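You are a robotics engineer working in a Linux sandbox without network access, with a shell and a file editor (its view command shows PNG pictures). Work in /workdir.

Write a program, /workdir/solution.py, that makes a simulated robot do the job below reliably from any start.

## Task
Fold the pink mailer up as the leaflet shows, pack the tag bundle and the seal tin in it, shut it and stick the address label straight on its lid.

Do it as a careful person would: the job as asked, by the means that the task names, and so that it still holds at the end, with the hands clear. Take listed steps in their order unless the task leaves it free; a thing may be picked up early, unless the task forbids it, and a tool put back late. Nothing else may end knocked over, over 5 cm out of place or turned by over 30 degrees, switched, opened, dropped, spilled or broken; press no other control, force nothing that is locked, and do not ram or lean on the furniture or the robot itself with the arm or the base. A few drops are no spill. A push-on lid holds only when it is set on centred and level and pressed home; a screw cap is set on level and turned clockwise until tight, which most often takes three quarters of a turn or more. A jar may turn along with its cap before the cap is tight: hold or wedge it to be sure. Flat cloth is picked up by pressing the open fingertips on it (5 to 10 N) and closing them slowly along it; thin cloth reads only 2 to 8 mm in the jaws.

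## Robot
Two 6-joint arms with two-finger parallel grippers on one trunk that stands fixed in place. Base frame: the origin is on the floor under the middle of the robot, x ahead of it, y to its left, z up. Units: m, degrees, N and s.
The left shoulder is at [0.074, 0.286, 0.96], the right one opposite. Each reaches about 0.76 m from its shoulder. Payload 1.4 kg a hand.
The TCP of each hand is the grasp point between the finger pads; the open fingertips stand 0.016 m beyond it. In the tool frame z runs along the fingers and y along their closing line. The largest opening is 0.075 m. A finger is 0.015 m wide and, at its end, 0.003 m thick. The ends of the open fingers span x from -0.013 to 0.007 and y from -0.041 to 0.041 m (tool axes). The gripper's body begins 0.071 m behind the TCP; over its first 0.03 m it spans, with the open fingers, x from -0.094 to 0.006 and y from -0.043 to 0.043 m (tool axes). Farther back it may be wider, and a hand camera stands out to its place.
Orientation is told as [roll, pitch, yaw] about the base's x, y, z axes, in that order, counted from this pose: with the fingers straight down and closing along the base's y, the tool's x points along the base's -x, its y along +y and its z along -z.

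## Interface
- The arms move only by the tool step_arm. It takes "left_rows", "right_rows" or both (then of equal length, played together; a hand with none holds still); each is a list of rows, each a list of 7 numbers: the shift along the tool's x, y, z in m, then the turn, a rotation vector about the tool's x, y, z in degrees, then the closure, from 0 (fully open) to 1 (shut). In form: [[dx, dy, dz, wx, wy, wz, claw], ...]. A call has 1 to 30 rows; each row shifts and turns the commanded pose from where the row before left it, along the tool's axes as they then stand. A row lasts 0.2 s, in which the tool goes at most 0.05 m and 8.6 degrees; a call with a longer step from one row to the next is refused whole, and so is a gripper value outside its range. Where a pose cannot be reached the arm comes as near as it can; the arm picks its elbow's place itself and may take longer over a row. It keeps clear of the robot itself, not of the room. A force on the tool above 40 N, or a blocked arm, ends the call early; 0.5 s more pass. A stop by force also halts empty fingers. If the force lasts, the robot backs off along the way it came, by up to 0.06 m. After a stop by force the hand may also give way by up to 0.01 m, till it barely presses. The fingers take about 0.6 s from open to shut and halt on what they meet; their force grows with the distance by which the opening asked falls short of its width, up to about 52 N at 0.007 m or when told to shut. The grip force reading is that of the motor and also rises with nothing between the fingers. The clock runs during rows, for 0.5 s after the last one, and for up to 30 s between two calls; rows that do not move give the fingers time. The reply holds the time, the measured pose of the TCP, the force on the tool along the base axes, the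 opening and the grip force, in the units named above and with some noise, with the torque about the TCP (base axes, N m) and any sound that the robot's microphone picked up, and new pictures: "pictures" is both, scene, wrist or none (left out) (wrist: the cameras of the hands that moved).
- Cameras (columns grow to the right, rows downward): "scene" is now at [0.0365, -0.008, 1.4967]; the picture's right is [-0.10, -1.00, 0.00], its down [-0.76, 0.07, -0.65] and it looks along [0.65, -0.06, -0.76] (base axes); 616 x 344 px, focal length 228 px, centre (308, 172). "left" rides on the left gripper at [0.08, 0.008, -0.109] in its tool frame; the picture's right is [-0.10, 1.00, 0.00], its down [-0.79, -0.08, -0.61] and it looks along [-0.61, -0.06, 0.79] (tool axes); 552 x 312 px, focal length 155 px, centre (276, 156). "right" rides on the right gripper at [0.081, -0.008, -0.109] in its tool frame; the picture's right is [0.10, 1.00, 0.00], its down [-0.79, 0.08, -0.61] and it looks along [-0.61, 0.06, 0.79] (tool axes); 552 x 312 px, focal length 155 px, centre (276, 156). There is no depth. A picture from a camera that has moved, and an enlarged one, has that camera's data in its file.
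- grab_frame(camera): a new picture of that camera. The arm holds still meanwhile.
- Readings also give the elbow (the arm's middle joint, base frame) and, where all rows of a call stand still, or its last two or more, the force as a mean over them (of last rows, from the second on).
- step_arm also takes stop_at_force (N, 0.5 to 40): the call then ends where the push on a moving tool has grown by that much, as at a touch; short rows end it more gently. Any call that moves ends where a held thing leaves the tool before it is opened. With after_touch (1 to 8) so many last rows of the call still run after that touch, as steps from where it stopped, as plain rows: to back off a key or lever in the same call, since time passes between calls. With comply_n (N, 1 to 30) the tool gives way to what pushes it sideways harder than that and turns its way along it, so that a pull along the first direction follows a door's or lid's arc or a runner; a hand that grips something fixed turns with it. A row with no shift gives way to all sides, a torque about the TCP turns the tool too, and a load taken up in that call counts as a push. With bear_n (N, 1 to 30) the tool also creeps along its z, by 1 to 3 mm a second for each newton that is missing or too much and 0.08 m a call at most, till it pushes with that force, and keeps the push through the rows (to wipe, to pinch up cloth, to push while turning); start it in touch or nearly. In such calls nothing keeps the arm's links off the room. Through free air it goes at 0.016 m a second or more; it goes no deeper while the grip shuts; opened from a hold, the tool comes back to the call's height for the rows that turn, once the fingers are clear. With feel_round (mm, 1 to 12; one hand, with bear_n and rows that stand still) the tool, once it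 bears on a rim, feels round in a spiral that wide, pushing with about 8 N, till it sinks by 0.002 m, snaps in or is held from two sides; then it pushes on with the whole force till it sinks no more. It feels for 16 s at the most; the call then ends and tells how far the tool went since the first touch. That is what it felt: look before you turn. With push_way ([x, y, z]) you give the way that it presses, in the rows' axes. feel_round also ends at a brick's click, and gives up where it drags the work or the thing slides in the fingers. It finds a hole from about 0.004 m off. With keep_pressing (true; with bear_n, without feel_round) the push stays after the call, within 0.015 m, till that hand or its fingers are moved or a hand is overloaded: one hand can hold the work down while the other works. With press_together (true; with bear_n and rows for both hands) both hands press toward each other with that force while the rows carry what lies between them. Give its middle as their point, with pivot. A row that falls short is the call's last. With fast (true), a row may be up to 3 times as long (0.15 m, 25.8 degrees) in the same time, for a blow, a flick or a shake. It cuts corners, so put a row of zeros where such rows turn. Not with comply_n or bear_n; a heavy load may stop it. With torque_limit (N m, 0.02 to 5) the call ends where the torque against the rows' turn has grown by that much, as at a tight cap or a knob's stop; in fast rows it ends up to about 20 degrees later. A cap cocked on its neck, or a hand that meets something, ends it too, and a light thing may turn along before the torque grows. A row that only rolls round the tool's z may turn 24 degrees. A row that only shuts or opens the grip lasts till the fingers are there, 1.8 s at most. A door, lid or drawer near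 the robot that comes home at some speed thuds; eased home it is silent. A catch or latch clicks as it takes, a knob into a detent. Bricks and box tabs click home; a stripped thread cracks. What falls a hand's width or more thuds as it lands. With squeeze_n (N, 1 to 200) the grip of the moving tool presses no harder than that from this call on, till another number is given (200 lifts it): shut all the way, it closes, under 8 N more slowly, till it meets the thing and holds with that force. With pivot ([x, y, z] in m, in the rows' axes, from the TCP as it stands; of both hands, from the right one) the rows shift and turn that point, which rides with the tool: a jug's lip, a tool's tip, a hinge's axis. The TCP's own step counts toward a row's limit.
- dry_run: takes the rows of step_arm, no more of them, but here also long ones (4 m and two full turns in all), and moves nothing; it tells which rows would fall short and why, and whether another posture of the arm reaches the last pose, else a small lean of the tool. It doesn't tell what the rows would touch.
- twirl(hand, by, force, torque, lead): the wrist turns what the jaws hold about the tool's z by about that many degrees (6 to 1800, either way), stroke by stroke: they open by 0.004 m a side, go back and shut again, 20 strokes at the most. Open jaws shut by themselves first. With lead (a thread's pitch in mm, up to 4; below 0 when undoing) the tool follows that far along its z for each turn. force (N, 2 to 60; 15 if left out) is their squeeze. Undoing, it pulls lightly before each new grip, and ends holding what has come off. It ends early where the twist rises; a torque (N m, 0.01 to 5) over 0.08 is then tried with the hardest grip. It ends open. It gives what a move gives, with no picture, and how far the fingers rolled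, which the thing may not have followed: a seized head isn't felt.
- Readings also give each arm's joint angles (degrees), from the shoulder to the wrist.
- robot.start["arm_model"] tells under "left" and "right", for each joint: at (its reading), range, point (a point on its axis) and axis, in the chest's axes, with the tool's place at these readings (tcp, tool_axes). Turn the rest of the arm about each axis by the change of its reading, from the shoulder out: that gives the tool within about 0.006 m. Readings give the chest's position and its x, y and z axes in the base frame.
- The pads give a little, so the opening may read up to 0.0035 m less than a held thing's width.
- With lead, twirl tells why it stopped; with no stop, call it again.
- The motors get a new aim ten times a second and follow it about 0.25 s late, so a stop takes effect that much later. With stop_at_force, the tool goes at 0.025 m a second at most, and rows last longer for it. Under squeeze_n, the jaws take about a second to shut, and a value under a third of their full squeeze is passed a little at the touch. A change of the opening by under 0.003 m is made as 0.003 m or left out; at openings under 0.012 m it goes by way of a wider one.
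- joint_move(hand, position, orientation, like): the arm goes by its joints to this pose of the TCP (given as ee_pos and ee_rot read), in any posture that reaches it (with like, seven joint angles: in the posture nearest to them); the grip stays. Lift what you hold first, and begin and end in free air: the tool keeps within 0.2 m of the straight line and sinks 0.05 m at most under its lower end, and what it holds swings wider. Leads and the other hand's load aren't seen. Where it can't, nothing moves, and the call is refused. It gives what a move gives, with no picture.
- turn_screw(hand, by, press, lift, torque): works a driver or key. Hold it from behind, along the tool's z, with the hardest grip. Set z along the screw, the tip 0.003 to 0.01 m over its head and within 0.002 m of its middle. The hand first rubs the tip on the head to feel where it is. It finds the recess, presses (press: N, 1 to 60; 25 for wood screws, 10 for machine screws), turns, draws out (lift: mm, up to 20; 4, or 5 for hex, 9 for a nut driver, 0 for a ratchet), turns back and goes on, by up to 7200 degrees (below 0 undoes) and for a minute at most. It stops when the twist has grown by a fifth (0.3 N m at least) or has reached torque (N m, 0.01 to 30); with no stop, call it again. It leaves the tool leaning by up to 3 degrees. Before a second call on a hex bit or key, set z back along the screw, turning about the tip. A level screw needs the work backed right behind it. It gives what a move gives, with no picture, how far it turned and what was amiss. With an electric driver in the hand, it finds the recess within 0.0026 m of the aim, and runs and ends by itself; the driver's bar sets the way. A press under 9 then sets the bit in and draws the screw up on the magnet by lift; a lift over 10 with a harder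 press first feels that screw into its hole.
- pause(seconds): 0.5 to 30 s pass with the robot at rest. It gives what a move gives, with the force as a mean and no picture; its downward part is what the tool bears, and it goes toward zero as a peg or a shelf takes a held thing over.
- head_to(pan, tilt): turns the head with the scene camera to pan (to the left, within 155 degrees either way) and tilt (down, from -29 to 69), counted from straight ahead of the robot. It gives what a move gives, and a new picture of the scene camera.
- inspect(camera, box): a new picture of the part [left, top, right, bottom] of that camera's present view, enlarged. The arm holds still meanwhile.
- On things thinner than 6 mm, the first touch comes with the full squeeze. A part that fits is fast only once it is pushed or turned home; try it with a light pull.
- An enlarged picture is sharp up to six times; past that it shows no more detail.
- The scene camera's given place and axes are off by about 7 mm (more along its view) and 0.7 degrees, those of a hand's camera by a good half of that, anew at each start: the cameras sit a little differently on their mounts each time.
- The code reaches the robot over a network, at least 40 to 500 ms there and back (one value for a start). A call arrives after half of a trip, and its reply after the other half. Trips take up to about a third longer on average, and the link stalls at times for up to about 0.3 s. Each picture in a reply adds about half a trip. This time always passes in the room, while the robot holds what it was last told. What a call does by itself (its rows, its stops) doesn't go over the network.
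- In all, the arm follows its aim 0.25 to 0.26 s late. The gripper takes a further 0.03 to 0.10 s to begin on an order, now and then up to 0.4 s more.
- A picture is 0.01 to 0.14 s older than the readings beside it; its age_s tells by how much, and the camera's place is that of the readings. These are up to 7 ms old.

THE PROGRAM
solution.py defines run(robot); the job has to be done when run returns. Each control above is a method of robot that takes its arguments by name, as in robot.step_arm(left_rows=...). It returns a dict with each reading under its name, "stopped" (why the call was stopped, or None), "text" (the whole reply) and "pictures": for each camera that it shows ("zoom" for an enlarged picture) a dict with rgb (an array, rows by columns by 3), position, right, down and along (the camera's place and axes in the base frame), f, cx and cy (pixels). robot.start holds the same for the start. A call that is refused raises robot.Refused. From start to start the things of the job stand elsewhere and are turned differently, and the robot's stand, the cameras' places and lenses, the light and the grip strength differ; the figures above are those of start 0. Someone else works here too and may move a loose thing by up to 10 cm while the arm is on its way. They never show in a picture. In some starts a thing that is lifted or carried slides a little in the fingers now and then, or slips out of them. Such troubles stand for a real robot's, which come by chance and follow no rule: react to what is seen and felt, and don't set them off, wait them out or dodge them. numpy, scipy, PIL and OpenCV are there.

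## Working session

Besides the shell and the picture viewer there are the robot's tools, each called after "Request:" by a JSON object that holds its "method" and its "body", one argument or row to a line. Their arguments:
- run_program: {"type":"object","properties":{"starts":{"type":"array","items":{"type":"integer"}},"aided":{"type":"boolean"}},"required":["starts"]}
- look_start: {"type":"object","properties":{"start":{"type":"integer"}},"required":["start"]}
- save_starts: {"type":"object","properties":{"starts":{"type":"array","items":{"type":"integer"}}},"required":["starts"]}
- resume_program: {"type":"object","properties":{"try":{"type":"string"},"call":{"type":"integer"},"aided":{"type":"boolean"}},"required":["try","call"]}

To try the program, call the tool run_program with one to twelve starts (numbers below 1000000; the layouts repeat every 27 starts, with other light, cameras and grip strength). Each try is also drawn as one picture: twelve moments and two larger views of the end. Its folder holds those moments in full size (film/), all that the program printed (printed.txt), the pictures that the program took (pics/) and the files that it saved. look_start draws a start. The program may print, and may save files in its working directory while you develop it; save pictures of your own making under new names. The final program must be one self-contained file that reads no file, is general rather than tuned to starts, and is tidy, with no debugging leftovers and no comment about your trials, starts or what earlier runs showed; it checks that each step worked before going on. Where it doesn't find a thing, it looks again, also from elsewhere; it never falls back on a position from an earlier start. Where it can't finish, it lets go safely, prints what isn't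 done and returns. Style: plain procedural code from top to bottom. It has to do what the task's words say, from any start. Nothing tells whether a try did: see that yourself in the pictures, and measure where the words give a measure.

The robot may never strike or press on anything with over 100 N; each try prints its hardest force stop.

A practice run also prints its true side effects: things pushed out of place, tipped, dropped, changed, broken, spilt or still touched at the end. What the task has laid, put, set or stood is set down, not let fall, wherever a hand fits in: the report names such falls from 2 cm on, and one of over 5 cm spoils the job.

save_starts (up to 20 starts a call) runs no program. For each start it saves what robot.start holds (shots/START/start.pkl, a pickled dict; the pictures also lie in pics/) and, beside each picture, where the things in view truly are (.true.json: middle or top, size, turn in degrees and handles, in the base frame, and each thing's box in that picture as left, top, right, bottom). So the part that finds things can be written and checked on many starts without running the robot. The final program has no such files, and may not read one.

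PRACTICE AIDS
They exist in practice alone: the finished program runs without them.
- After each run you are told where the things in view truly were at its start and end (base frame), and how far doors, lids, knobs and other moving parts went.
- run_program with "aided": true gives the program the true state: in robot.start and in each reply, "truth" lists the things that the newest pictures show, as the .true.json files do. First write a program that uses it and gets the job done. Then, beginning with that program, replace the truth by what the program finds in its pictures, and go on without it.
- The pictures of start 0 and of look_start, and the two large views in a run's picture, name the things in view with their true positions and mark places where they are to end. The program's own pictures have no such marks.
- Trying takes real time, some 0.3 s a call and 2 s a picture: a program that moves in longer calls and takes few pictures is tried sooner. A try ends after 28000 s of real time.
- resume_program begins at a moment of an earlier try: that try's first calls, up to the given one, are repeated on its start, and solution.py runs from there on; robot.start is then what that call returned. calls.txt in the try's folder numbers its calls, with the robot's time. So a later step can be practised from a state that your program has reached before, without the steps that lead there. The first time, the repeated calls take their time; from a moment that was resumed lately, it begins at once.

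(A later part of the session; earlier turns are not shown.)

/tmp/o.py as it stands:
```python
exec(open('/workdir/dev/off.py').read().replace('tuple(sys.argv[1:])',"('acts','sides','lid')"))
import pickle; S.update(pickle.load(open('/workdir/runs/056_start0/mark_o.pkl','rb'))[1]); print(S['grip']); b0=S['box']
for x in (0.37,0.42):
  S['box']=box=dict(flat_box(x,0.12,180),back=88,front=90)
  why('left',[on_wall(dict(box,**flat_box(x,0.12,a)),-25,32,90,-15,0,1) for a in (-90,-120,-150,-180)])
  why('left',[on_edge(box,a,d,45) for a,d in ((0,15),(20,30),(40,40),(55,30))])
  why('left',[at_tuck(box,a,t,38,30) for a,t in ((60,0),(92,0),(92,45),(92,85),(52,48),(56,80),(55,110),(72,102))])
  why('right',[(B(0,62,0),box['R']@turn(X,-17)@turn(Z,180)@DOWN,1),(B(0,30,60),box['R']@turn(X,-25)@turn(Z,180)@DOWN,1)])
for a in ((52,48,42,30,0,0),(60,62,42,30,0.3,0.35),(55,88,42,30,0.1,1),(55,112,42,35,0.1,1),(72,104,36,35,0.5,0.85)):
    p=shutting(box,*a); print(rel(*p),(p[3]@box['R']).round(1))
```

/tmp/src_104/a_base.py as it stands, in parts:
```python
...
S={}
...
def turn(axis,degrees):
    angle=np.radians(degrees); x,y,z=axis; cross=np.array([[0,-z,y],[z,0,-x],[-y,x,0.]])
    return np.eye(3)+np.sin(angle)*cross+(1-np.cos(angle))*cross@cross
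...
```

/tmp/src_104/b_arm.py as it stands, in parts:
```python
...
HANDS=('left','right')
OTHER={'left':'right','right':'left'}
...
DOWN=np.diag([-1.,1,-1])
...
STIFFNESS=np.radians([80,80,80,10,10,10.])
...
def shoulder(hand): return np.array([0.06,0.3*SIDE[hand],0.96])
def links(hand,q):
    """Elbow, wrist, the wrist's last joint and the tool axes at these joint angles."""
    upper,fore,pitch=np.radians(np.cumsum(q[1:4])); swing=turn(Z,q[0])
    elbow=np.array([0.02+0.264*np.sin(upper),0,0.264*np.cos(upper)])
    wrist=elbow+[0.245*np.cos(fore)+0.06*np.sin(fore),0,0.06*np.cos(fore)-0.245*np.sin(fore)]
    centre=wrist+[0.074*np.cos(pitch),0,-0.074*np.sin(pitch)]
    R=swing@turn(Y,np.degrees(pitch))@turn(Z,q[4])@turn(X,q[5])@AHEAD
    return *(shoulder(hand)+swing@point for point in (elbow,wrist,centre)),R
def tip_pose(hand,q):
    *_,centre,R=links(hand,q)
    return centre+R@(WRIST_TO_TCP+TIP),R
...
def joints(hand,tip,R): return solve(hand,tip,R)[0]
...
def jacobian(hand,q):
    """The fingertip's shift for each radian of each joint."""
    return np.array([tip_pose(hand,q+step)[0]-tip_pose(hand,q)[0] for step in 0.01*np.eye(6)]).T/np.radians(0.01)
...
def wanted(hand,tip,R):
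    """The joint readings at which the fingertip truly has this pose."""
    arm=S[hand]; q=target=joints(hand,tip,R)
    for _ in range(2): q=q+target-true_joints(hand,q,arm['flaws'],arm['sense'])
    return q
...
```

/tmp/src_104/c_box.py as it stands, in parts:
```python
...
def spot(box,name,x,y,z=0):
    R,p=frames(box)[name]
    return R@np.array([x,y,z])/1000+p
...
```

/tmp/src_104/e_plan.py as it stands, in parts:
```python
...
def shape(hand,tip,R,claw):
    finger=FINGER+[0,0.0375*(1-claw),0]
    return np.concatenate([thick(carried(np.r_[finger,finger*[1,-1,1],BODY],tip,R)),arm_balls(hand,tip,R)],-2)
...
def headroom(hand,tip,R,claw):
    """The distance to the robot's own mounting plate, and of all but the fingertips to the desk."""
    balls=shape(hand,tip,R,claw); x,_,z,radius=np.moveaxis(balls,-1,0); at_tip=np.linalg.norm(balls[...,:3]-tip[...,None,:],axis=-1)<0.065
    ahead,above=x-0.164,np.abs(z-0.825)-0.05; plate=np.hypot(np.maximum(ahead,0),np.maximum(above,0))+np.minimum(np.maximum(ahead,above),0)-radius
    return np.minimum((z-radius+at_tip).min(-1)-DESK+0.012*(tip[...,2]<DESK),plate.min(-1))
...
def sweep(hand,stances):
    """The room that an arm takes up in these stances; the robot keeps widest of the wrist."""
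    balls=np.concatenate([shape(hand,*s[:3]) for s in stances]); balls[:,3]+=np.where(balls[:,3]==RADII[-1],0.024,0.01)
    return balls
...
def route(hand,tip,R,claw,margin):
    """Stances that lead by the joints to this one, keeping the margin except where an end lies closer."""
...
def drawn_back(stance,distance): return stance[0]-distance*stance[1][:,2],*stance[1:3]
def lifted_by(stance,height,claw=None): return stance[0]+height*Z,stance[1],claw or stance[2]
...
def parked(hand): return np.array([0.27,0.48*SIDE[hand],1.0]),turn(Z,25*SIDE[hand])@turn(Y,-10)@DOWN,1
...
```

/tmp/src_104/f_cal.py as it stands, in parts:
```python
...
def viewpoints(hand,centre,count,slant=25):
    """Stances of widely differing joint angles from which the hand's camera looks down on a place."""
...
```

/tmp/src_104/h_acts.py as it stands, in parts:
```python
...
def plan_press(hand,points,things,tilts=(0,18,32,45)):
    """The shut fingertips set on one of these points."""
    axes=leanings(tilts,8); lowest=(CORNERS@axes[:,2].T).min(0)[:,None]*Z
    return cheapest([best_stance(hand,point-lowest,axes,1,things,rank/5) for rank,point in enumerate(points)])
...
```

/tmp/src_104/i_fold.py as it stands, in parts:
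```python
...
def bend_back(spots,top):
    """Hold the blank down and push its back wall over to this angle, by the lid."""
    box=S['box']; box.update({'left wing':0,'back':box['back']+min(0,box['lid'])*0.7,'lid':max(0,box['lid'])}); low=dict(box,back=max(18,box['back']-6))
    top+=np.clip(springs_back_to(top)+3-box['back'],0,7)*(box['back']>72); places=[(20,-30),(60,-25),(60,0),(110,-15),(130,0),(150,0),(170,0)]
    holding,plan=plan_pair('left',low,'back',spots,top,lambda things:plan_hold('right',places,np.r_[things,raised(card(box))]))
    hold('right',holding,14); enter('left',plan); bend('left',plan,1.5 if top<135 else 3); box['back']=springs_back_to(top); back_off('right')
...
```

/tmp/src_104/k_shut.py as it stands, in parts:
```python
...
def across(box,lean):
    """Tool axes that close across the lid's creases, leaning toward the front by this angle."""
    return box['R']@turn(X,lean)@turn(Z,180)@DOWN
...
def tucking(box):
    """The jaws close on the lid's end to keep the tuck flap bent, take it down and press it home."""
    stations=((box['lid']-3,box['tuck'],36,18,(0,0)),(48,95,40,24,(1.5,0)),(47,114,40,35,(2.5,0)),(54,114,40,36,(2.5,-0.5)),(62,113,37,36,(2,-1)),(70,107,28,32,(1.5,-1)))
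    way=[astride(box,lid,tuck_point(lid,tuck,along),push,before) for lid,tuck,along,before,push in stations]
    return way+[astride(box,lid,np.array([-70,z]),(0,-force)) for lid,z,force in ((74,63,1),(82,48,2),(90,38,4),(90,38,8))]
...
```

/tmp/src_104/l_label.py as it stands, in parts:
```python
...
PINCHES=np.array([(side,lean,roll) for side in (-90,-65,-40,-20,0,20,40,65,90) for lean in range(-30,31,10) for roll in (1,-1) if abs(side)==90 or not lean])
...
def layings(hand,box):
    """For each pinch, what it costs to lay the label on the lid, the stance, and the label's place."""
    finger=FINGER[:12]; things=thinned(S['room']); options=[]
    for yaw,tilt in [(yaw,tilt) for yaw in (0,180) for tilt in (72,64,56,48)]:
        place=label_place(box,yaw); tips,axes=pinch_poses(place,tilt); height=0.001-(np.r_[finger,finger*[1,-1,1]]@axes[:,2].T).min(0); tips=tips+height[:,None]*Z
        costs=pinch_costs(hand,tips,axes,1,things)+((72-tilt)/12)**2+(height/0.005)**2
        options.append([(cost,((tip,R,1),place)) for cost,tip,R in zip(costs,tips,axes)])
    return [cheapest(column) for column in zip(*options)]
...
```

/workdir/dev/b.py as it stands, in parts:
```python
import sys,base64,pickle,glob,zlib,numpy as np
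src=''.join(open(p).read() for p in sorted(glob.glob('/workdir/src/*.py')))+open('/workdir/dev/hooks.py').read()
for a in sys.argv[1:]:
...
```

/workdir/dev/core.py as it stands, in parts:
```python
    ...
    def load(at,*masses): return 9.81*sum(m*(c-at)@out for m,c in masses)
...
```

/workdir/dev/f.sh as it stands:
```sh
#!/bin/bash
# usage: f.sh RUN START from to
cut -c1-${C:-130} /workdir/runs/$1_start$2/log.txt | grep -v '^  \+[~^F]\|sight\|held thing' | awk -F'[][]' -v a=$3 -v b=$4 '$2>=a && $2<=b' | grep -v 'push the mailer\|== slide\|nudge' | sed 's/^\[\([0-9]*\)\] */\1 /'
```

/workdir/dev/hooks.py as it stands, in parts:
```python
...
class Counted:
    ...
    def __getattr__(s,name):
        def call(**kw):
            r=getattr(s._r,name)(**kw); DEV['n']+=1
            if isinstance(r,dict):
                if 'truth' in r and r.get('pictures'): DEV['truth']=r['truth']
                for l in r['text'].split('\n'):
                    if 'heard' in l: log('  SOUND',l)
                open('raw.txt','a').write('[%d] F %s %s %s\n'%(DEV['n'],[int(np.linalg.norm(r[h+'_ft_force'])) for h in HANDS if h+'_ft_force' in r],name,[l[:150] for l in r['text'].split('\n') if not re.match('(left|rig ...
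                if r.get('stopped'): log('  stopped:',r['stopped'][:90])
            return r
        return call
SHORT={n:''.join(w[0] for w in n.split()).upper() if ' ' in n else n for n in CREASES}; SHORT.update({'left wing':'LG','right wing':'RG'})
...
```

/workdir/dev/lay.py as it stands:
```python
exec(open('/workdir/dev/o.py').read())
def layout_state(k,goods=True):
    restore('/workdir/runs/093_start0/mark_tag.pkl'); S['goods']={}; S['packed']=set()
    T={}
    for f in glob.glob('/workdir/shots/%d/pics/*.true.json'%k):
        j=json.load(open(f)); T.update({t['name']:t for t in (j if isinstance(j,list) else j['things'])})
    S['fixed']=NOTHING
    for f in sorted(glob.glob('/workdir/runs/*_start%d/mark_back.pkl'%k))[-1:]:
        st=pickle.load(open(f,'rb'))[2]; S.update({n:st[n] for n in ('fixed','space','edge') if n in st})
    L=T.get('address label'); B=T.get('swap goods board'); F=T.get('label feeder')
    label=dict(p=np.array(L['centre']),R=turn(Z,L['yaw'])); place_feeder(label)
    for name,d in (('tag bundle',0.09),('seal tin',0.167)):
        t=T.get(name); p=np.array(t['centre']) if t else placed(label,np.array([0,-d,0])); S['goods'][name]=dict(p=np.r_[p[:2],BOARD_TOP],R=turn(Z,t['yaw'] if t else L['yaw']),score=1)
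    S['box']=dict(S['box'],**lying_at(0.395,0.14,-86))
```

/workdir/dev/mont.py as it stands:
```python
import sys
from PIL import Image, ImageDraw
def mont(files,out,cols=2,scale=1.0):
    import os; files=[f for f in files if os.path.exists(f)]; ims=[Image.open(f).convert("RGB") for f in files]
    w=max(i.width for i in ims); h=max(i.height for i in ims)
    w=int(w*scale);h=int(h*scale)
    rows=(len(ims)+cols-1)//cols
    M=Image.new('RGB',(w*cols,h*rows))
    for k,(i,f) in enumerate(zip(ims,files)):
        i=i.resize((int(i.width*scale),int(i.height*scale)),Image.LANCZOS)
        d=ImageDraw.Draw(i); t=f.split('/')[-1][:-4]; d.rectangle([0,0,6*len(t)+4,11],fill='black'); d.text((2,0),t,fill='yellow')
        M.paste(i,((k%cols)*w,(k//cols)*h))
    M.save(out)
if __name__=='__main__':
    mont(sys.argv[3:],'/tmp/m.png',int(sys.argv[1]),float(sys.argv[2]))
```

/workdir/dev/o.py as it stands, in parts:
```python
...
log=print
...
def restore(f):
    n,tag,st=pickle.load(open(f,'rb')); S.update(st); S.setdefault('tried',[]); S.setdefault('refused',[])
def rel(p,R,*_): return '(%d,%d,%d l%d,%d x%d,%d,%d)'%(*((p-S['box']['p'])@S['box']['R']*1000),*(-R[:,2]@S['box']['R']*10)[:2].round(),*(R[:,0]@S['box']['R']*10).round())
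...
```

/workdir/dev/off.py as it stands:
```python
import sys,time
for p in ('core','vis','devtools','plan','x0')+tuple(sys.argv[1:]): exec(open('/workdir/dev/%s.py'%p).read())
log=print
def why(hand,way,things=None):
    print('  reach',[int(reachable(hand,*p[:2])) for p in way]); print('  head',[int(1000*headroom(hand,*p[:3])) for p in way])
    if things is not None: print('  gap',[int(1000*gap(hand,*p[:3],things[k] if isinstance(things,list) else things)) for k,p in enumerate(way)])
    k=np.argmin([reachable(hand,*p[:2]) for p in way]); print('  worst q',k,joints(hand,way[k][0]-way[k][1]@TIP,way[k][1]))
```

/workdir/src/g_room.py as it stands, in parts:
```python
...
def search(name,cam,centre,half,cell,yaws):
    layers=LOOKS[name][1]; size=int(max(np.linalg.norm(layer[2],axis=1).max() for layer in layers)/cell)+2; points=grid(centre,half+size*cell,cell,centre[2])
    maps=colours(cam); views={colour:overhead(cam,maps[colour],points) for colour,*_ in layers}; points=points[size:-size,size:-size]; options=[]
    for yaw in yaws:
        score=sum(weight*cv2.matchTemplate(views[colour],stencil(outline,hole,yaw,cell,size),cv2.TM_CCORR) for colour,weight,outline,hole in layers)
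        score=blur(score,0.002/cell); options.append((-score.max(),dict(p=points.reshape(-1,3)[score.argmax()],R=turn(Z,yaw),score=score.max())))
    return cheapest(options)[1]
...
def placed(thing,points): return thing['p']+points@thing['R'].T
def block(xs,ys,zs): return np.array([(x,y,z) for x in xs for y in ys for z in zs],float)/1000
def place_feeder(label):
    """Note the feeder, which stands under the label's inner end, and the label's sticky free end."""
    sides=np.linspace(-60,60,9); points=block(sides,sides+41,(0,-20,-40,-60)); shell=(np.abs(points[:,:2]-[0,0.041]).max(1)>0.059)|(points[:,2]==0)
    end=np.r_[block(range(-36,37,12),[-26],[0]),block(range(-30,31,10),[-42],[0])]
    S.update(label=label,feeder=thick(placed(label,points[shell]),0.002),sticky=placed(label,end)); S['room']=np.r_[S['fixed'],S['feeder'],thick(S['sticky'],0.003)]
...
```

```bash
cd /workdir; python3 - <<'E'
p='/workdir/dev/hooks.py'; s=open(p).read()
s=s.replace("                if r.get('stopped'): log('  stopped:',r['stopped'][:90])\n","                if r.get('stopped'): log('  stopped:',r['stopped'][:90])\n                if re.search(\"other arm|robot's body\",r['text']): log('  ~ANGLES',[r.get(h+'_joint angles') for h in HANDS],[r.get(h+'_finger_gap') for h in HANDS],re.search(\"other arm|robot's body\",r['text'])[0])\n")
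open(p,'w').write(s)
E
cat > /tmp/t5.py <<'E'
exec(open('/workdir/dev/o.py').read())
restore('/workdir/runs/104_start124/mark_label.pkl'); d=pickle.load(open('/workdir/runs/104_start124/look604.pkl','rb')); print(d.keys()); S['box']=d['box'] if 'box' in d else S['box']
hand,other='right','left'; pinch=[k for k,p in enumerate(PINCHES) if tuple(p)==(90,0,-1)][0]
c,(stance,place)=layings(hand,S['box'])[pinch]; tip,R,_=stance
leaving=[(tip-back*R[:,2]+up*Z,R,0.88) for back,up in ((0.024,0.008),(0.035,0.06))]; points=placed(place,block([0],(10,20,0),[0]))
c2,pin=plan_press(other,points,np.r_[sweep(hand,[stance,*leaving]),S['room']]); print(c,c2)
def arms(a,b):
    A=shape('left',*a[:3]); B=shape('right',*b[:3]); D=cdist(A[:,:3],B[:,:3])-A[:,3:]-B[:,3]; o=np.argsort(D.ravel())[:4]; return [(int(D.ravel()[k]*1000),int(k//D.shape[1]-54),int(k%D.shape[1]-54)) for k in o]
def cmd(hand,st,push):
    q=joints(hand,*st[:2]); J=jacobian(hand,q); return (*tip_pose(hand,q+push@J/STIFFNESS),1)
print(pin,stance); print(joints('left',*pin[:2]),joints('right',tip,R))
for s in [stance]+leaving: print(arms(pin,s),arms(cmd('left',pin,-6*Z),s))
E
python3 /tmp/t5.py; ls runs/104_start124/film runs/104_start124/*.jpg | tail -24 | tr '\n' ' '
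```

```text
dict_keys(['cam', 'guesses', 'ranges', 'tilt', 'locked', 'truth', 'box'])
3.897519873102728 0.20617346762546496
(array([0.37 , 0.111, 0.812]), array([[-0.589, -0.694, -0.414],
       [-0.613,  0.718, -0.33 ],
       [ 0.527,  0.059, -0.848]]), 1) (array([0.354, 0.158, 0.812]), array([[-0.065, -0.558,  0.827],
       [-0.998,  0.037, -0.054],
       [-0.   , -0.829, -0.559]]), 1)
[-13.86   50.99  -10.338  70.204 -24.836 -54.219] [ 74.089  69.606 -40.397  43.439 -54.136 -21.085]
[(33, -49, -39), (33, -50, -39), (36, -49, -38), (36, -47, -39)] [(28, -48, -39), (32, -48, -38), (33, -51, -39), (33, -48, -54)]
[(41, -48, -39), (45, -48, -38), (47, -51, -39), (48, -45, -39)] [(43, -45, -39), (44, -45, -38), (45, -48, -39), (46, -45, -37)]
[(43, -20, -37), (44, -20, -38), (46, -20, -39), (50, 12, 7)] [(51, 12, 7), (53, -20, -37), (54, -20, -38), (56, -20, -39)]
runs/104_start124/v599_060_pinch.jpg runs/104_start124/v604_061_look.jpg runs/104_start124/v609_062_held.jpg runs/104_start124/v611_063_laid.jpg runs/104_start124/v648_064_look.jpg runs/104_start124/v649_065_sight.jpg runs/104_start124/v650_066_sight.jpg runs/104_start124/v664_067_look.jpg runs/104_start124/v665_068_sight.jpg runs/104_start124/v666_069_end.jpg  runs/104_start124/film: 00_0s.png 01_31s.png 02_88s.png 03_141s.png 04_233s.png 05_366s.png 06_603s.png 07_759s.png 08_933s.png 09_1162s.png 10_1314s.png 11_1505s.png 
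```

```bash
cd /workdir; cat >> /tmp/t5.py <<'E'
def rd(hand,st,push=0*Z):
    q=wanted(hand,*st[:2]); J=jacobian(hand,q); return (*tip_pose(hand,q+push@J/STIFFNESS),st[2])
for s in [stance]+leaving: print('reading',arms(rd('left',pin),rd('right',s)),arms(rd('left',pin,-6*Z),rd('right',s)))
print((rd('left',pin)[0]-pin[0])*1000,(rd('right',stance)[0]-tip)*1000)
for f in sorted(glob.glob('/workdir/runs/10[34]*/mark_curl.pkl')):
    restore(f); box=dict(S['box'],lid=55,tuck=60); R=across(box,-17); near=spot(box,'base',0,55,1); s=tucking(box)[0]; st=(near,R,1)
    print(f.split('/')[3],arms(s,st)[0],arms(rd('left',s),rd('right',st))[0],arms(rd('left',s),rd('right',st,-8*Z))[0],((rd('left',s)[0]-s[0]-rd('right',st)[0]+near)*1000).round())
E
python3 /tmp/t5.py | tail -21
```

```text
[(43, -20, -37), (44, -20, -38), (46, -20, -39), (50, 12, 7)] [(51, 12, 7), (53, -20, -37), (54, -20, -38), (56, -20, -39)]
reading [(47, -47, -39), (48, -49, -39), (48, -50, -39), (49, -47, -38)] [(44, -48, -39), (48, -48, -54), (48, -48, -38), (50, -45, -39)]
reading [(58, -48, -39), (61, -45, -39), (62, -48, -38), (63, -45, -38)] [(60, -20, -37), (60, -20, -38), (60, -45, -39), (61, -20, -39)]
reading [(61, -20, -38), (61, -20, -37), (61, -20, -39), (67, -20, -53)] [(71, -20, -37), (72, -20, -38), (72, -20, -39), (74, -20, -52)]
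[-4.749  9.554  9.726] [-17.801  19.308  15.118]
103_start108 (32, -25, 6) (41, -25, 6) (52, -28, 6) [ 1.  4. -2.]
103_start109 (31, -25, 6) (38, -25, 6) (51, -28, 6) [-1.  3. -9.]
103_start110 (31, -25, 6) (25, -25, 6) (34, -28, 6) [  2. -15.  -6.]
103_start111 (32, -25, 6) (32, -25, 6) (44, -28, 6) [-2.  4. -1.]
103_start112 (32, -25, 6) (31, -25, 6) (45, -28, 6) [ 0.  5. -3.]
103_start113 (33, -25, 6) (38, -25, 6) (50, -28, 6) [ -4. -10. -15.]
103_start115 (32, -25, 6) (28, -25, 6) (40, -28, 6) [-0.  4. -3.]
103_start116 (31, -25, 6) (33, -25, 6) (46, -28, 6) [-2.  6. -4.]
103_start117 (31, -25, 6) (25, -25, 6) (40, -28, 6) [ 2. -7. -5.]
104_start121 (30, -25, 6) (32, -25, 6) (45, -28, 6) [ 2.  4. -5.]
104_start122 (29, -25, 6) (27, -25, 6) (37, -28, 6) [-1. -6. -3.]
104_start123 (31, -25, 6) (20, -25, 6) (35, -28, 6) [ 1. -3. -7.]
104_start124 (31, -25, 6) (26, -26, 6) (37, -28, 6) [-6. -5. -1.]
104_start125 (31, -25, 6) (32, -25, 6) (44, -28, 6) [ -0. -12.  -1.]
104_start127 (32, -25, 6) (34, -25, 6) (50, -28, 6) [ 2.  3. -6.]
104_start128 (31, -25, 6) (33, -25, 6) (45, -28, 6) [-0.  1. -1.]
```

```bash
cd /workdir; cat > /tmp/t6.py <<'E'
exec(open('/workdir/dev/o.py').read())
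def log(*a): pass
def rd(hand,st,push=0*Z):
    q=wanted(hand,*st[:2]); J=jacobian(hand,q); return q+push@J/STIFFNESS
def skel(hand,q):
    e,w,c,R=links(hand,q); tip=tip_pose(hand,q)[0]
    return dict(upper=(shoulder(hand),e),fore=(e,w),wrist=(w,c),body=(c,c+0.09*R[:,2]),hand=(c+0.09*R[:,2],tip),cam=(c+0.05*R[:,2],tip+R@[0.085,0,-0.133]))
def dist(a,b):
    A,B=skel('left',a),skel('right',b); o=sorted((int(1000*cdist(np.linspace(*A[i],15),np.linspace(*B[j],15)).min()),i,j) for i in A for j in B); return ' '.join('%d:%s-%s'%x for x in o[:6])
for d in sorted(glob.glob('/workdir/runs/10[34]*/')):
    L=open(d+'log.txt').read(); m=re.search(r'\[(\d+)\] lay the label cost',L)
    if not m: continue
    restore(d+'mark_label.pkl'); S['box']=pickle.load(open(d+'look%s.pkl'%m[1],'rb'))['box']; p=re.search(r'pinch (left|right) \[([-\d ]+)\]',L); hand=p[1]; other=OTHER[hand]
    pinch=[k for k,x in enumerate(PINCHES) if list(x)==[int(v) for v in p[2].split()]][0]
    c,(stance,place)=layings(hand,S['box'])[pinch]; tip,R,_=stance
    leaving=[(tip-back*R[:,2]+up*Z,R,0.88) for back,up in ((0.024,0.008),(0.035,0.06))]; points=placed(place,block([0],(10,20,0),[0]))
    c2,pin=plan_press(other,points,np.r_[sweep(hand,[stance,*leaving]),S['room']]); q={hand:rd(hand,stance),other:rd(other,pin,-6*Z)}
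    print(d[14:],hand,dist(q['left'],q['right']))
E
python3 /tmp/t6.py
```

```text
103_start108/ right 53:hand-hand 121:body-hand 142:cam-hand 153:hand-body 181:body-body 185:hand-cam
103_start109/ right 62:hand-hand 123:body-hand 137:cam-hand 159:cam-cam 163:hand-body 179:cam-body
103_start110/ right 57:hand-hand 98:cam-cam 99:body-hand 126:cam-hand 154:hand-body 164:hand-cam
103_start111/ left 59:hand-hand 105:hand-body 132:hand-cam 154:body-hand 165:body-body 182:hand-wrist
103_start112/ right 71:hand-hand 88:cam-cam 116:body-hand 145:cam-hand 149:hand-cam 156:hand-body
103_start113/ right 67:hand-hand 116:body-hand 123:cam-hand 166:hand-body 177:cam-cam 184:wrist-hand
103_start115/ left 66:hand-hand 113:hand-body 139:hand-cam 159:body-hand 171:body-body 189:hand-wrist
103_start116/ left 67:hand-hand 117:hand-body 143:hand-cam 161:body-hand 173:body-body 193:hand-wrist
103_start117/ right 57:hand-hand 117:body-hand 130:cam-hand 156:hand-body 161:cam-cam 175:cam-body
104_start121/ right 55:hand-hand 123:body-hand 143:cam-hand 151:cam-cam 155:hand-body 180:cam-body
104_start123/ right 62:hand-hand 108:cam-hand 124:body-hand 125:cam-body 144:cam-cam 158:hand-body
104_start124/ right 63:hand-hand 93:upper-fore 93:upper-wrist 103:body-hand 119:upper-body 124:cam-hand
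104_start125/ right 50:hand-hand 107:cam-hand 111:body-hand 121:cam-body 127:cam-cam 149:hand-body
104_start127/ right 54:hand-hand 114:body-hand 137:cam-hand 154:hand-body 176:body-body 186:hand-cam
104_start128/ right 52:hand-hand 90:cam-cam 106:body-hand 125:cam-hand 141:cam-body 150:hand-body
```

```bash
cd /workdir; cat > /tmp/t7.py <<'E'
exec(open('/workdir/dev/o.py').read())
for n in (126,130,131):
    restore('/workdir/runs/104_start%d/mark_half.pkl'%n)
    def hold(hand,st,*a):
        for s in (st,drawn_back(st,0.045),lifted_by(st,0.06)):
            b=shape(hand,*s[:3]); x,_,z,r=b.T; ahead,above=x-0.164,np.abs(z-0.825)-0.05; plate=np.hypot(np.maximum(ahead,0),np.maximum(above,0))+np.minimum(np.maximum(ahead,above),0)-r
            print(rel(*s),s[2],s[1][:,2],joints(hand,*s[:2]).round(),int(1000*headroom(hand,*s[:3])),plate.argmin()-54,b[plate.argmin()])
        raise RuntimeError
    try: bend_back([('tuck',-55,235),('lid',-68,212)],108)
    except RuntimeError: pass
E
python3 /tmp/t7.py
```

```text
pair 5.7+2.6
or 5.7+2.6
fold the back cost 8.3
(59,-25,4 l1,-7 x1,-7,-7) 0.1 [ 0.683  0.183 -0.707] [ 55.  34.  35. -16. -27.  31.] 14 2 [ 0.208 -0.021  0.79   0.025]
(63,-56,36 l1,-7 x1,-7,-7) 0.1 [ 0.683  0.183 -0.707] [ 59.  24.  40. -10. -29.  34.] -11 2 [ 0.178 -0.029  0.822  0.025]
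(59,-25,64 l1,-7 x1,-7,-7) 0.1 [ 0.683  0.183 -0.707] [ 55.  23.  32.  -3. -27.  31.] 19 2 [ 0.208 -0.021  0.85   0.025]
pair 4.5+1.0
fold the back cost 5.5
(19,-30,4 l1,-7 x1,-7,-7) 0.1 [ 0.612  0.354 -0.707] [ 64.  47.   9.  -5. -23.  25.] 14 2 [0.21  0.073 0.79  0.025]
(23,-61,36 l1,-7 x1,-7,-7) 0.1 [ 0.612  0.354 -0.707] [ 66.  38.  16.  -3. -25.  27.] -6 2 [0.183 0.057 0.822 0.025]
(19,-30,64 l1,-7 x1,-7,-7) 0.1 [ 0.612  0.354 -0.707] [ 64.  39.   7.   5. -23.  25.] 21 2 [0.21  0.073 0.85  0.025]
pair 5.1+1.3
or 5.1+1.3
fold the back cost 6.3
(20,-30,4 l1,-7 x1,-7,-7) 0.1 [ 0.683  0.183 -0.707] [ 62.  43.  14.  -2. -31.  37.] 14 2 [0.206 0.06  0.79  0.025]
(22,-61,36 l1,-7 x1,-7,-7) 0.1 [ 0.683  0.183 -0.707] [ 65.  35.  19.   3. -33.  40.] -13 2 [0.176 0.051 0.822 0.025]
(20,-30,64 l1,-7 x1,-7,-7) 0.1 [ 0.683  0.183 -0.707] [ 62.  35.  12.   8. -31.  37.] 17 2 [0.206 0.06  0.85  0.025]
```

```bash
cd /workdir; cat > /tmp/t8.py <<'E'
exec(open('/workdir/dev/o.py').read())
for d in sorted(glob.glob('/workdir/runs/104*/')):
    restore(d+'mark_half.pkl'); o=[]
    for hand in HANDS:
      for R in (DOWN,turn(Y,-40)@turn(Z,180)@DOWN*1,):
        tip=np.array([0.33,0.06 if hand=='right' else 0.15,0.79]); 
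        if R is not DOWN: R=turn(Z,15)@turn(Y,-45)@DOWN
        a=shape(hand,tip,R,1); b=shape(hand,*tip_pose(hand,wanted(hand,tip,R)),1); o.append(((b-a)[56,:3]*1000).round())
    print(d[14:],*o)
E
python3 /tmp/t8.py; grep -h "robot's body" runs/09[6-8]*/log.txt runs/10[0-4]*/log.txt | wc -l; grep -c "robot's body" runs/09[6-8]*/log.txt runs/10[0-4]*/log.txt | grep -v ':0'
```

```text
104_start120/ [0. 4. 2.] [-1.  4. -0.] [-1.  4.  6.] [-3.  2.  3.]
104_start121/ [ 3. -2. -2.] [ 1. -6.  1.] [  8. -13.   7.] [  7. -13.   3.]
104_start122/ [  2. -10.  -0.] [  5. -12.   1.] [  3. -14.   2.] [  7. -10.   3.]
104_start123/ [ 2. -3. -5.] [ 2. -5. -1.] [6. 6. 6.] [3. 6. 4.]
104_start124/ [-1.  7.  9.] [-3.  9.  1.] [-14.   5.  -3.] [-8.  6.  3.]
104_start125/ [  8. -13.  -3.] [ 10. -20.   5.] [15.  7.  2.] [11. 11.  3.]
104_start126/ [3. 2. 2.] [3. 0. 1.] [-4. 11. -2.] [-2. 14.  3.]
104_start127/ [ 0. -6. -4.] [-2. -8.  1.] [ 11. -16.  11.] [  7. -17.   3.]
104_start128/ [ 2. -6.  0.] [ 2. -8.  1.] [ 5. -5.  4.] [ 3. -5.  1.]
104_start129/ [  7. -12.  -3.] [  8. -18.   3.] [ 7. -3.  2.] [8. 2. 3.]
104_start130/ [-2. 17.  7.] [-6. 20. -0.] [-7.  6.  8.] [-10.   4.   3.]
104_start131/ [-1. 17. 11.] [-6. 19.  2.] [-11.   7.   4.] [-11.   7.   3.]
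77
runs/096_start35/log.txt:2
runs/103_start117/log.txt:1
runs/103_start118/log.txt:1
runs/104_start120/log.txt:16
runs/104_start125/log.txt:1
runs/104_start126/log.txt:6
runs/104_start128/log.txt:1
runs/104_start130/log.txt:13
runs/104_start131/log.txt:36
```

```bash
cd /workdir; cat src/f_cal.py; cat > /tmp/t9.py <<'E'
exec(open('/workdir/dev/o.py').read())
restore('/workdir/runs/104_start120/mark_tag.pkl'); d=pickle.load(open('/workdir/runs/104_start120/sight435.pkl','rb')); S['box']=d['box']; place_feeder(d['label'])
board=placed(S['label'],np.array([0,-0.06,-0.05]))
V=viewpoints('right',board,3,14)
for s in V: print(s[0],joints('right',*s[:2]).round(),headroom('right',*s[:3]))
S['right']['goal']=V[1][:2]
for s in route('right',*V[2][:3],0.04): print('r',joints('right',*s[:2]).round())
E
python3 /tmp/t9.py; python3 -c "
import json
for n in (488,491,495): 
    try: print(json.load(open('/workdir/runs/104_start120/pics/%d_right.json'%n)))
    except Exception as e: print(e)" | cut -c1-400; sed -n '455,462p' runs/104_start120/calls.txt | cut -c1-200
```

```text
#= Finding the arms' flaws
def hand_camera(view,flaws):
    """The camera of a view, placed as the flawed arm truly holds it."""
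    hand,cam=view['hand'],view['cam']; tip,R=view['reading']; true_tip,true_R=tip_pose(hand,true_joints(hand,joints(hand,tip,R),flaws,view['sense']))
    return dict(cam,p=true_tip+true_R@((cam['p']-tip)@R+flaws[10:13]),R=true_R@rotation(flaws[13:])@R.T@cam['R'])
def flaws_from(views,box):
    """Both arms' flaws and the blank's true place, from the hand cameras' views of the blank."""
    centre=spot(box,'base',0,50); usual=np.r_[USUAL_FLAWS,USUAL_FLAWS,0,0,0]; spread=np.r_[FLAW_SPREAD,FLAW_SPREAD,0.008,0.008,0.8]; x=np.zeros(len(usual))
    def parts(x):
        values=usual+x*spread
        return dict(left=values[:16],right=values[16:32]),np.r_[values[32:34],0,0,0,values[34]]
    def errors(x,seen):
        flaws,drift=parts(x); found=[x]
        for view,cam,doubt in seen:
            cam,expected=shifted(cam,drift,centre),hand_camera(view,flaws[view['hand']]); R=cam['R']@expected['R'].T
            found.append(np.r_[cam['p']+R@(centre-expected['p'])-centre,rotation_vector(R)]/doubt)
        return np.concatenate(found)
    for reaches in ((20,12,12,8,4,3),(8,5,3,3)):
        flaws,drift=parts(x); seen=[]
        for view in views:
            cam=shifted(hand_camera(view,flaws[view['hand']]),-drift,centre)
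            if not x.any(): cam=dict(cam,p=cam['p']+box['p']-best_places(box,cam,0.05,[0])[0]['p'])
            change,quality=fit(lambda change:(box,shifted(cam,change,centre)),np.zeros(6),[0.015]*3+[4]*3,reaches)
            if quality['agreeing']>50: seen.append((view,shifted(cam,change,centre),np.hypot(quality['doubt']/2,[0.0012]*3+[0.3]*3)))
        x=least_squares(errors,x,args=(seen,),loss='cauchy',f_scale=3,max_nfev=12).x
    flaws,drift=parts(x); sound=np.abs(errors(x,seen)[len(x):]).reshape(-1,6).max(1)<5
    counts=[sum(ok for ok,(view,*_) in zip(sound,seen) if view['hand']==hand) for hand in HANDS]
    return flaws,dict(box,p=centre+turn(Z,drift[5])@(box['p']-centre)+drift[:3],R=turn(Z,drift[5])@box['R']),min(counts)
def viewpoints(hand,centre,count,slant=25):
    """Stances of widely differing joint angles from which the hand's camera looks down on a place."""
    chance=np.random.default_rng(0); things=thinned(np.r_[around(hand),raised(card(S['box']))])
    for steep,far in ((0.72,0.32),(0.6,0.38),(0.45,0.46)):
        axes=STANCES[chance.integers(len(STANCES),size=6000)]; sight=axes@turn(Y,-slant)[:,2]
        tips=centre-sight*chance.uniform(0.22,far,(len(axes),1))-axes@[0.08,0,-0.125]+chance.normal(0,0.03,sight.shape)
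        fine=(sight[:,2]<-steep)&(tips[:,2]>DESK+0.07)&(reachable(hand,tips,axes)>10); tips,axes=tips[fine],axes[fine]
        if fine.any(): fine=(headroom(hand,tips,axes,0)>0.05)&(gap(hand,tips,axes,0,things)>0.05); tips,axes=tips[fine],axes[fine]
        if len(tips)>=3*count: break
    if len(tips)<count: raise RuntimeError('the %s hand cannot look from there'%hand)
    rays=centre-tips-axes@[0.08,0,-0.125]; q=joints(hand,tips,axes)*[2,1.5,1,1,1,0.6]; chosen=[np.argmin(rays[:,2]/np.linalg.norm(rays,axis=1)+np.abs(q[:,5])/1000)]
    while len(chosen)<count: chosen.append(cdist(q,q[chosen]).min(1).argmax())
    return [(tips[k],axes[k],0) for k in chosen]
def hand_view(hand):
    """A picture of a hand's camera, with the readings that go with it."""
    wait(0.5); picture=S['robot'].grab_frame(camera=hand)['pictures'][hand]
    return dict(hand=hand,reading=reading(hand),sense=S[hand]['sense'],cam=prepared(camera(picture)))
def seen_by(hand): return hand_camera(hand_view(hand),S[hand]['flaws'])
def rest_head(box):
    """Find how the head camera truly sits, given where the blank truly lies."""
    S['head flaw']=(np.zeros(6),Z); cam=snapshot(*middle_of(box,S['head'])); centre=spot(box,'base',0,50)
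    near=best_places(box,cam,0.06,[0])[0]; first=np.r_[box['p']-near['p'],0,0,0]
    change,quality=fit(lambda change:(box,shifted(cam,change,centre)),first,[0.03]*3+[2]*3,(12,12,8,5,3,3))
    S['head flaw']=(change,centre); log('head',change*[1e3,1e3,1e3,1,1,1],quality)
    return quality['agreeing']>100
[ 0.455 -0.298  0.897] [  0.  39. -23.  74.   0.   0.] 0.18215861894878216
[ 0.251 -0.385  0.963] [-68. -17.  45.  69.  39.  69.] 0.08663654746425023
[ 0.331 -0.346  0.931] [  -8.  -38.   60.   30.   11. -105.] 0.0936217159491248
r [  -8.  -38.   60.   30.   11. -105.]
{'position': [0.3733, -0.3002, 1.0272], 'right': [-0.0317, 0.9995, 0.0009], 'down': [0.7923, 0.0246, 0.6096], 'along': [0.6092, 0.0201, -0.7928], 'f': 155.1, 'cx': 276.0, 'cy': 156.0, 'age_s': 0.126}
{'position': [0.2313, -0.3714, 1.1083], 'right': [0.6298, -0.7633, 0.1439], 'down': [-0.771, -0.6369, -0.0045], 'along': [0.095, -0.1081, -0.9896], 'f': 155.1, 'cx': 276.0, 'cy': 156.0, 'age_s': 0.128}
[Errno 2] No such file or directory: '/workdir/runs/104_start120/pics/495_right.json'
455 1063.8 s pause
456 1064.0 s grab_frame
457 1070.4 s step_arm
458 1073.1 s step_arm
459 1077.0 s step_arm
460 1077.9 s step_arm
461 1080.0 s step_arm
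462 1081.3 s step_arm
```

```bash
cd /workdir; for f in 096_start35 103_start117 103_start118 104_start125 104_start128; do echo $f; grep -B3 "robot's body" runs/$f/log.txt | cut -c1-150; done; python3 - <<'E'
exec(open('/workdir/dev/o.py').read())
print(joints('right',*parked('right')[:2]))
E
```

```text
096_start35
[88] == slide the blank to the desk's edge
[88] push the mailer cost 0.7
[88] nudge left now 4.1 (205-42j) to (299+149j) -86.0
[96] STOP ["left hand out of reach, approached as far as the arm can: row 1 (row 1: the arm would meet the robot's body; short by 0.013 m and 3.0 degr
[96] SNAG slide the blank to the desk's edge : the arms were stopped: out of reach
[97] SHORT row 1: the arm would meet the robot's body; short by 0.009 m and 1.0 deg
103_start117
[170]     hold right lag [1 3 2] push 14.0
[176]     bend left lag [2 2 5] push 0.9
[177] !! reach right [0.326 0.075 0.788] 54.80821986133115 -0.011867396979820428
[178] SHORT row 5: the arm would meet the robot's body; short by 0.006 m and 0.0 deg
103_start118
[101]   look (254 128 -90 t0) 0.89 T(258 128 751 -90 t0) 
[101] pinch the wing cost 15.5
[101] tilt the blank cost 21.0
[102] SHORT row 26: the arm would meet the robot's body; short by 0.008 m and 1.0 deg
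104_start125
[133]   look (235 117 -91 t0) 0.92 T(250 114 751 -93 t0) 
[133] pinch the wing cost 8.2
[133] tilt the blank cost 28.5
[134] SHORT row 25: the arm would meet the robot's body; short by 0.011 m and 1.0 deg
104_start128
[100]   look (256 124 -90 t0) 0.86 T(257 121 751 -91 t0) 
[100] pinch the wing cost 3.1
[100] tilt the blank cost 14.6
[101] SHORT row 24: the arm would meet the robot's body; short by 0.007 m and 1.0 deg
[-39.971   1.278   4.231  74.824   2.571 -14.754]
```

```bash
cd /workdir; C=200 dev/f.sh 104 129 246 524; grep -i -A12 "side effect" runs/104_start129/printed.txt | head -30
```

```text
248 look (432 226 -92 t0) 0.76 T(445 219 751 -93 t0)  front 48 back 74/78 lid -9/-13 RFE 87 RBE ?/87 LBE 93 LG 16
248 #### fleft  t=578 real=869
248 == fold the left front ear
248 pair 0.8+0.1
248 fold the left front ear cost 0.9
252 grip right front [ 0.025 -0.088  0.   ] opening 0.0014
258 bend left lag [-5  8  3] push 1.5
266 look (441 231 -91 t0) 0.69 T(454 223 751 -92 t0)  front 48/0 back 74 lid -10 RFE 87 RBE ?/86 LFE 93/0 LBE 93 LG 16/26
266 == fold the left front ear
266 pair 4.2+0.1
266 fold the left front ear cost 4.4
269 stopped: stopped in row 3 (right hand): the force on the tool passed its limit at 40 N (the reading
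269 STOP []
269 SNAG fold the left front ear : the arms were stopped: stopped in row 3 (right hand): the force on the tool passed its limit at 40 N (the readings are from after the stop); the commanded pose is 
278 look (441 230 -91 t0) 0.75 T(455 223 751 -92 t0)  front 40 back 74 lid -10 RFE 85/91 RBE ?/87 LFE 93 LBE 93 LG 16/26
278 #### sleft  t=660 real=993
278 == close the left side
278 close the left side cost 0.7
278 hold the mailer cost 21.1
283 grip right front [ 0.02  -0.088  0.   ] opening 0.0014
294 poor look 0.64 T(420 192 751 -92 t1)  front 90 back 74 lid -10 RFE 85/90 RBE 82/87 LFE 93 LBE 93 LW 42/48 LG ?/17
294 look (404 200 -91 t0) 0.64 T(420 192 751 -92 t1)  front 90 back 74 lid -10 RFE 85/90 RBE 82/87 LFE 93 LBE 93 LW 42/48 LG ?/17
294 push the back wall upright cost 1.6
318 SOUND heard: click, click
319 heard heard: click, click
329 look (406 200 -91 t0) 0.70 T(419 192 751 -92 t0)  lid -5 RFE 85 RBE ?/86 LG 16/22
329 #### sright  t=771 real=1247
329 == close the right side
329 close the right side cost 2.1
329 hold the mailer cost 16.0
333 grip left base [-0.083  0.     0.032] opening 0.0058
344 look (399 199 -90 t0) 0.68 T(410 191 751 -91 t0)  lid -5 RFE 87/91 RBE 88/92 RW ?/44 LG 16/28
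368 SOUND heard: click, click
368 heard heard: click, click
378 look (401 198 -90 t0) 0.67 T(413 191 751 -91 t0)  lid -6 LG 16/26
378 #### tag  t=881 real=1481
379 == pack the tag bundle
379 == move the mailer into place
379 move the mailer cost 0.0
383 grip left front [-0.025 -0.088  0.   ] opening 0.0014
389 poor look 0.63 T(408 134 751 -87 t0)  lid -6 LG 16/27
390 look (390 141 -85 t0) 0.59 T(408 134 751 -87 t0)  lid -6/-1 LG 16
394 direct 106.3
394 relay inf
394 shove 76.9 now 95.5
400 !! reach left [ 0.635 -0.06   0.802] -4.526268216893059 0.09249602332801254
402 !! reach left [ 0.635 -0.06   0.779] -2.976283634571819 0.06949602332801252
402 !! reach left [ 0.635 -0.06   0.779] -2.976283634571819 0.06949602332801252
402 !! reach left [ 0.635 -0.06   0.779] -2.976283634571819 0.06949602332801252
402 !! reach left [ 0.635 -0.06   0.779] -2.976283634571819 0.06949602332801252
402 !! reach left [ 0.635 -0.06   0.779] -2.976283634571819 0.06949602332801252
403 stopped: stopped in row 4 (left hand): the force on the tool passed its limit at 40 N (the readings
403 STOP []
403 SNAG pack the tag bundle : the arms were stopped: stopped in row 4 (left hand): the force on the tool passed its limit at 40 N (the readings are from after the stop); the commanded pose is now t
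403 !! reach left [ 0.632 -0.052  0.813] -1.632220178268673 0.10382086914782995
411 poor look 0.61 T(408 134 751 -87 t0)  lid -8/-3 LG 16/27
412 look (396 143 -86 t0) 0.60 T(408 134 751 -87 t0)  lid -8/-2 LG 16/27
413 == pack the tag bundle
417 direct 123.1
417 relay inf
417 shove 94.8 now 112.3
423 !! reach left [ 0.636 -0.062  0.802] -6.1551444557149 0.09249602332801254
425 !! reach left [ 0.636 -0.062  0.779] -4.606227705118471 0.06949602332801252
425 !! reach left [ 0.636 -0.062  0.779] -4.606227705118471 0.06949602332801252
425 !! reach left [ 0.636 -0.062  0.779] -4.606227705118471 0.06949602332801252
425 !! reach left [ 0.636 -0.062  0.779] -4.606227705118471 0.06949602332801252
425 !! reach left [ 0.636 -0.062  0.779] -4.606227705118471 0.06949602332801252
426 stopped: stopped in row 2 (left hand): the force on the tool passed its limit at 40 N (the readings
426 STOP []
426 SNAG pack the tag bundle : the arms were stopped: stopped in row 2 (left hand): the force on the tool passed its limit at 40 N (the readings are from after the stop); the commanded pose is now t
426 !! reach left [ 0.634 -0.057  0.824] -0.8236705566998181 0.11338837846334104
434 poor look 0.58 T(408 135 751 -87 t0)  lid -8/-2 LG 16/26
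435 look (396 143 -86 t0) 0.61 T(408 135 751 -87 t0)  lid -8/-2 LG 16/28
436 == pack the tag bundle
440 direct 139.0
440 relay inf
440 shove 99.8 now 128.3
450 touch left 7
450 land [0. 0. 0.] [-0.  0.  0.]
455 shove left lag [ 2  6 22] push 5.8
460 direct 136.3
460 relay 151.3
460 shove 83.4 now 129.9
471 touch right -6
471 land [ 0. -0.  0.] [ 0.  0. -0.]
473 stopped: stopped in row 5 (right hand): the force on the tool passed its limit at 40 N (the reading
473 STOP []
473 SNAG pack the tag bundle : the arms were stopped: stopped in row 5 (right hand): the force on the tool passed its limit at 40 N (the readings are from after the stop); the commanded pose is now 
481 poor look 0.62 T(371 175 751 -83 t0)  lid -8/-2 LG 16/21
482 look (357 181 -81 t0) 0.62 T(371 175 751 -83 t0)  lid -8/-2 LG 16/21
483 == pack the tag bundle
483 == move the mailer into place
483 move the mailer cost 0.0
487 grip left front [-0.025 -0.088  0.   ] opening 0.0014
493 poor look 0.58 T(409 135 751 -87 t0)  lid -7/-2 LG 16/28
494 look (397 143 -85 t0) 0.59 T(409 135 751 -87 t0)  lid -7/-2 LG 16/26
498 direct 123.6
498 relay 140.9
498 shove 108.2 now 117.2
506 touch right 12
506 land [0. 0. 0.] [-0. -0.  0.]
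511 shove right lag [ 4 14 31] push 6.2
515 direct 138.0
515 relay inf
515 shove 135.3 now 131.6
515 pack the tag bundle cost 138.0
515 SNAG pack the tag bundle : found no room to pack the tag bundle
520 poor look 0.60 T(409 135 751 -87 t0)  lid -7/-2 LG 16/23
521 look (397 143 -85 t0) 0.61 T(409 135 751 -87 t0)  lid -7/-2 LG 16/26
522 FAILED         ^^^^^^^^^^^^^^^^^^^^^^^^^^^^^^^^^^^^^
```

```bash
cd /workdir; ls runs/104_start129/*.jpg | sed 's/.*\///' | tr '\n' ' ' | cut -c1-1500; python3 dev/mont.py 2 1 runs/104_start129/film/00_0s.png runs/104_start129/v266_*look.jpg runs/104_start129/v39[1-4]_*sight.jpg; cat dev/pk.py
```

```text
v071_001_look.jpg v075_002_room.jpg v076_003_look.jpg v089_004_look.jpg v096_005_seesaw.jpg v105_006_look.jpg v121_007_look.jpg v136_008_look.jpg v144_009_look.jpg v153_010_look.jpg v172_011_look.jpg v190_012_look.jpg v209_013_look.jpg v230_014_look.jpg v248_015_look.jpg v266_016_look.jpg v278_017_look.jpg v294_018_look.jpg v329_019_look.jpg v344_020_look.jpg v378_021_look.jpg v379_022_sight.jpg v390_023_look.jpg v391_024_sight.jpg v394_025_sight.jpg v394_026_sight.jpg v394_027_sight.jpg v400_028_sight.jpg v412_029_look.jpg v413_030_sight.jpg v414_031_sight.jpg v417_032_sight.jpg v417_033_sight.jpg v417_034_sight.jpg v423_035_sight.jpg v435_036_look.jpg v436_037_sight.jpg v437_038_sight.jpg v440_039_sight.jpg v440_040_sight.jpg v440_041_sight.jpg v447_042_sight.jpg v457_043_sight.jpg v460_044_sight.jpg v460_045_sight.jpg v460_046_sight.jpg v460_047_sight.jpg v467_048_sight.jpg v482_049_look.jpg v483_050_sight.jpg v494_051_look.jpg v495_052_sight.jpg v498_053_sight.jpg v498_054_sight.jpg v498_055_sight.jpg v503_056_sight.jpg v515_057_sight.jpg v515_058_sight.jpg v515_059_sight.jpg v521_060_look.jpg v522_061_sight.jpg 
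exec(open('/workdir/dev/lay.py').read())
log=lambda *a:print('   ',*a,end=';')
for k in map(int,sys.argv[1:]):
    layout_state(k); S['tried']=[]; print('layout',k)
    for name in GOODS:
        for it in range(5):
            t=time.time(); th=S['goods'][name]; print(' ',name[:3],(th['p'][:2]*1000).round(),round(heading(th['R'])),end='')
            try: a,hand,*plan=plan_step(name)
            except RuntimeError as e: print(e); break
            st=plan[0][0][:3] if a is shove else plan[0]; print(' F%d'%-plan[0][0][3][2] if a is shove else '',end='')
            print(' ->',a.__name__,hand,(plan[-1]['p'][:2]*1000).round(),'r%d h%d g%d lean%d'%(reachable(hand,*st[:2]),1000*headroom(hand,*st),1000*gap(hand,*st,besides(name)),np.degrees(np.arccos(-st[1][2,2]))),'%.0fs'%(time.time()-t))
            S['goods'][name]=plan[-1]
            if is_inside(plan[-1]['p']): break
        S['goods'][name]=berth(name); S['packed'].add(name)
```

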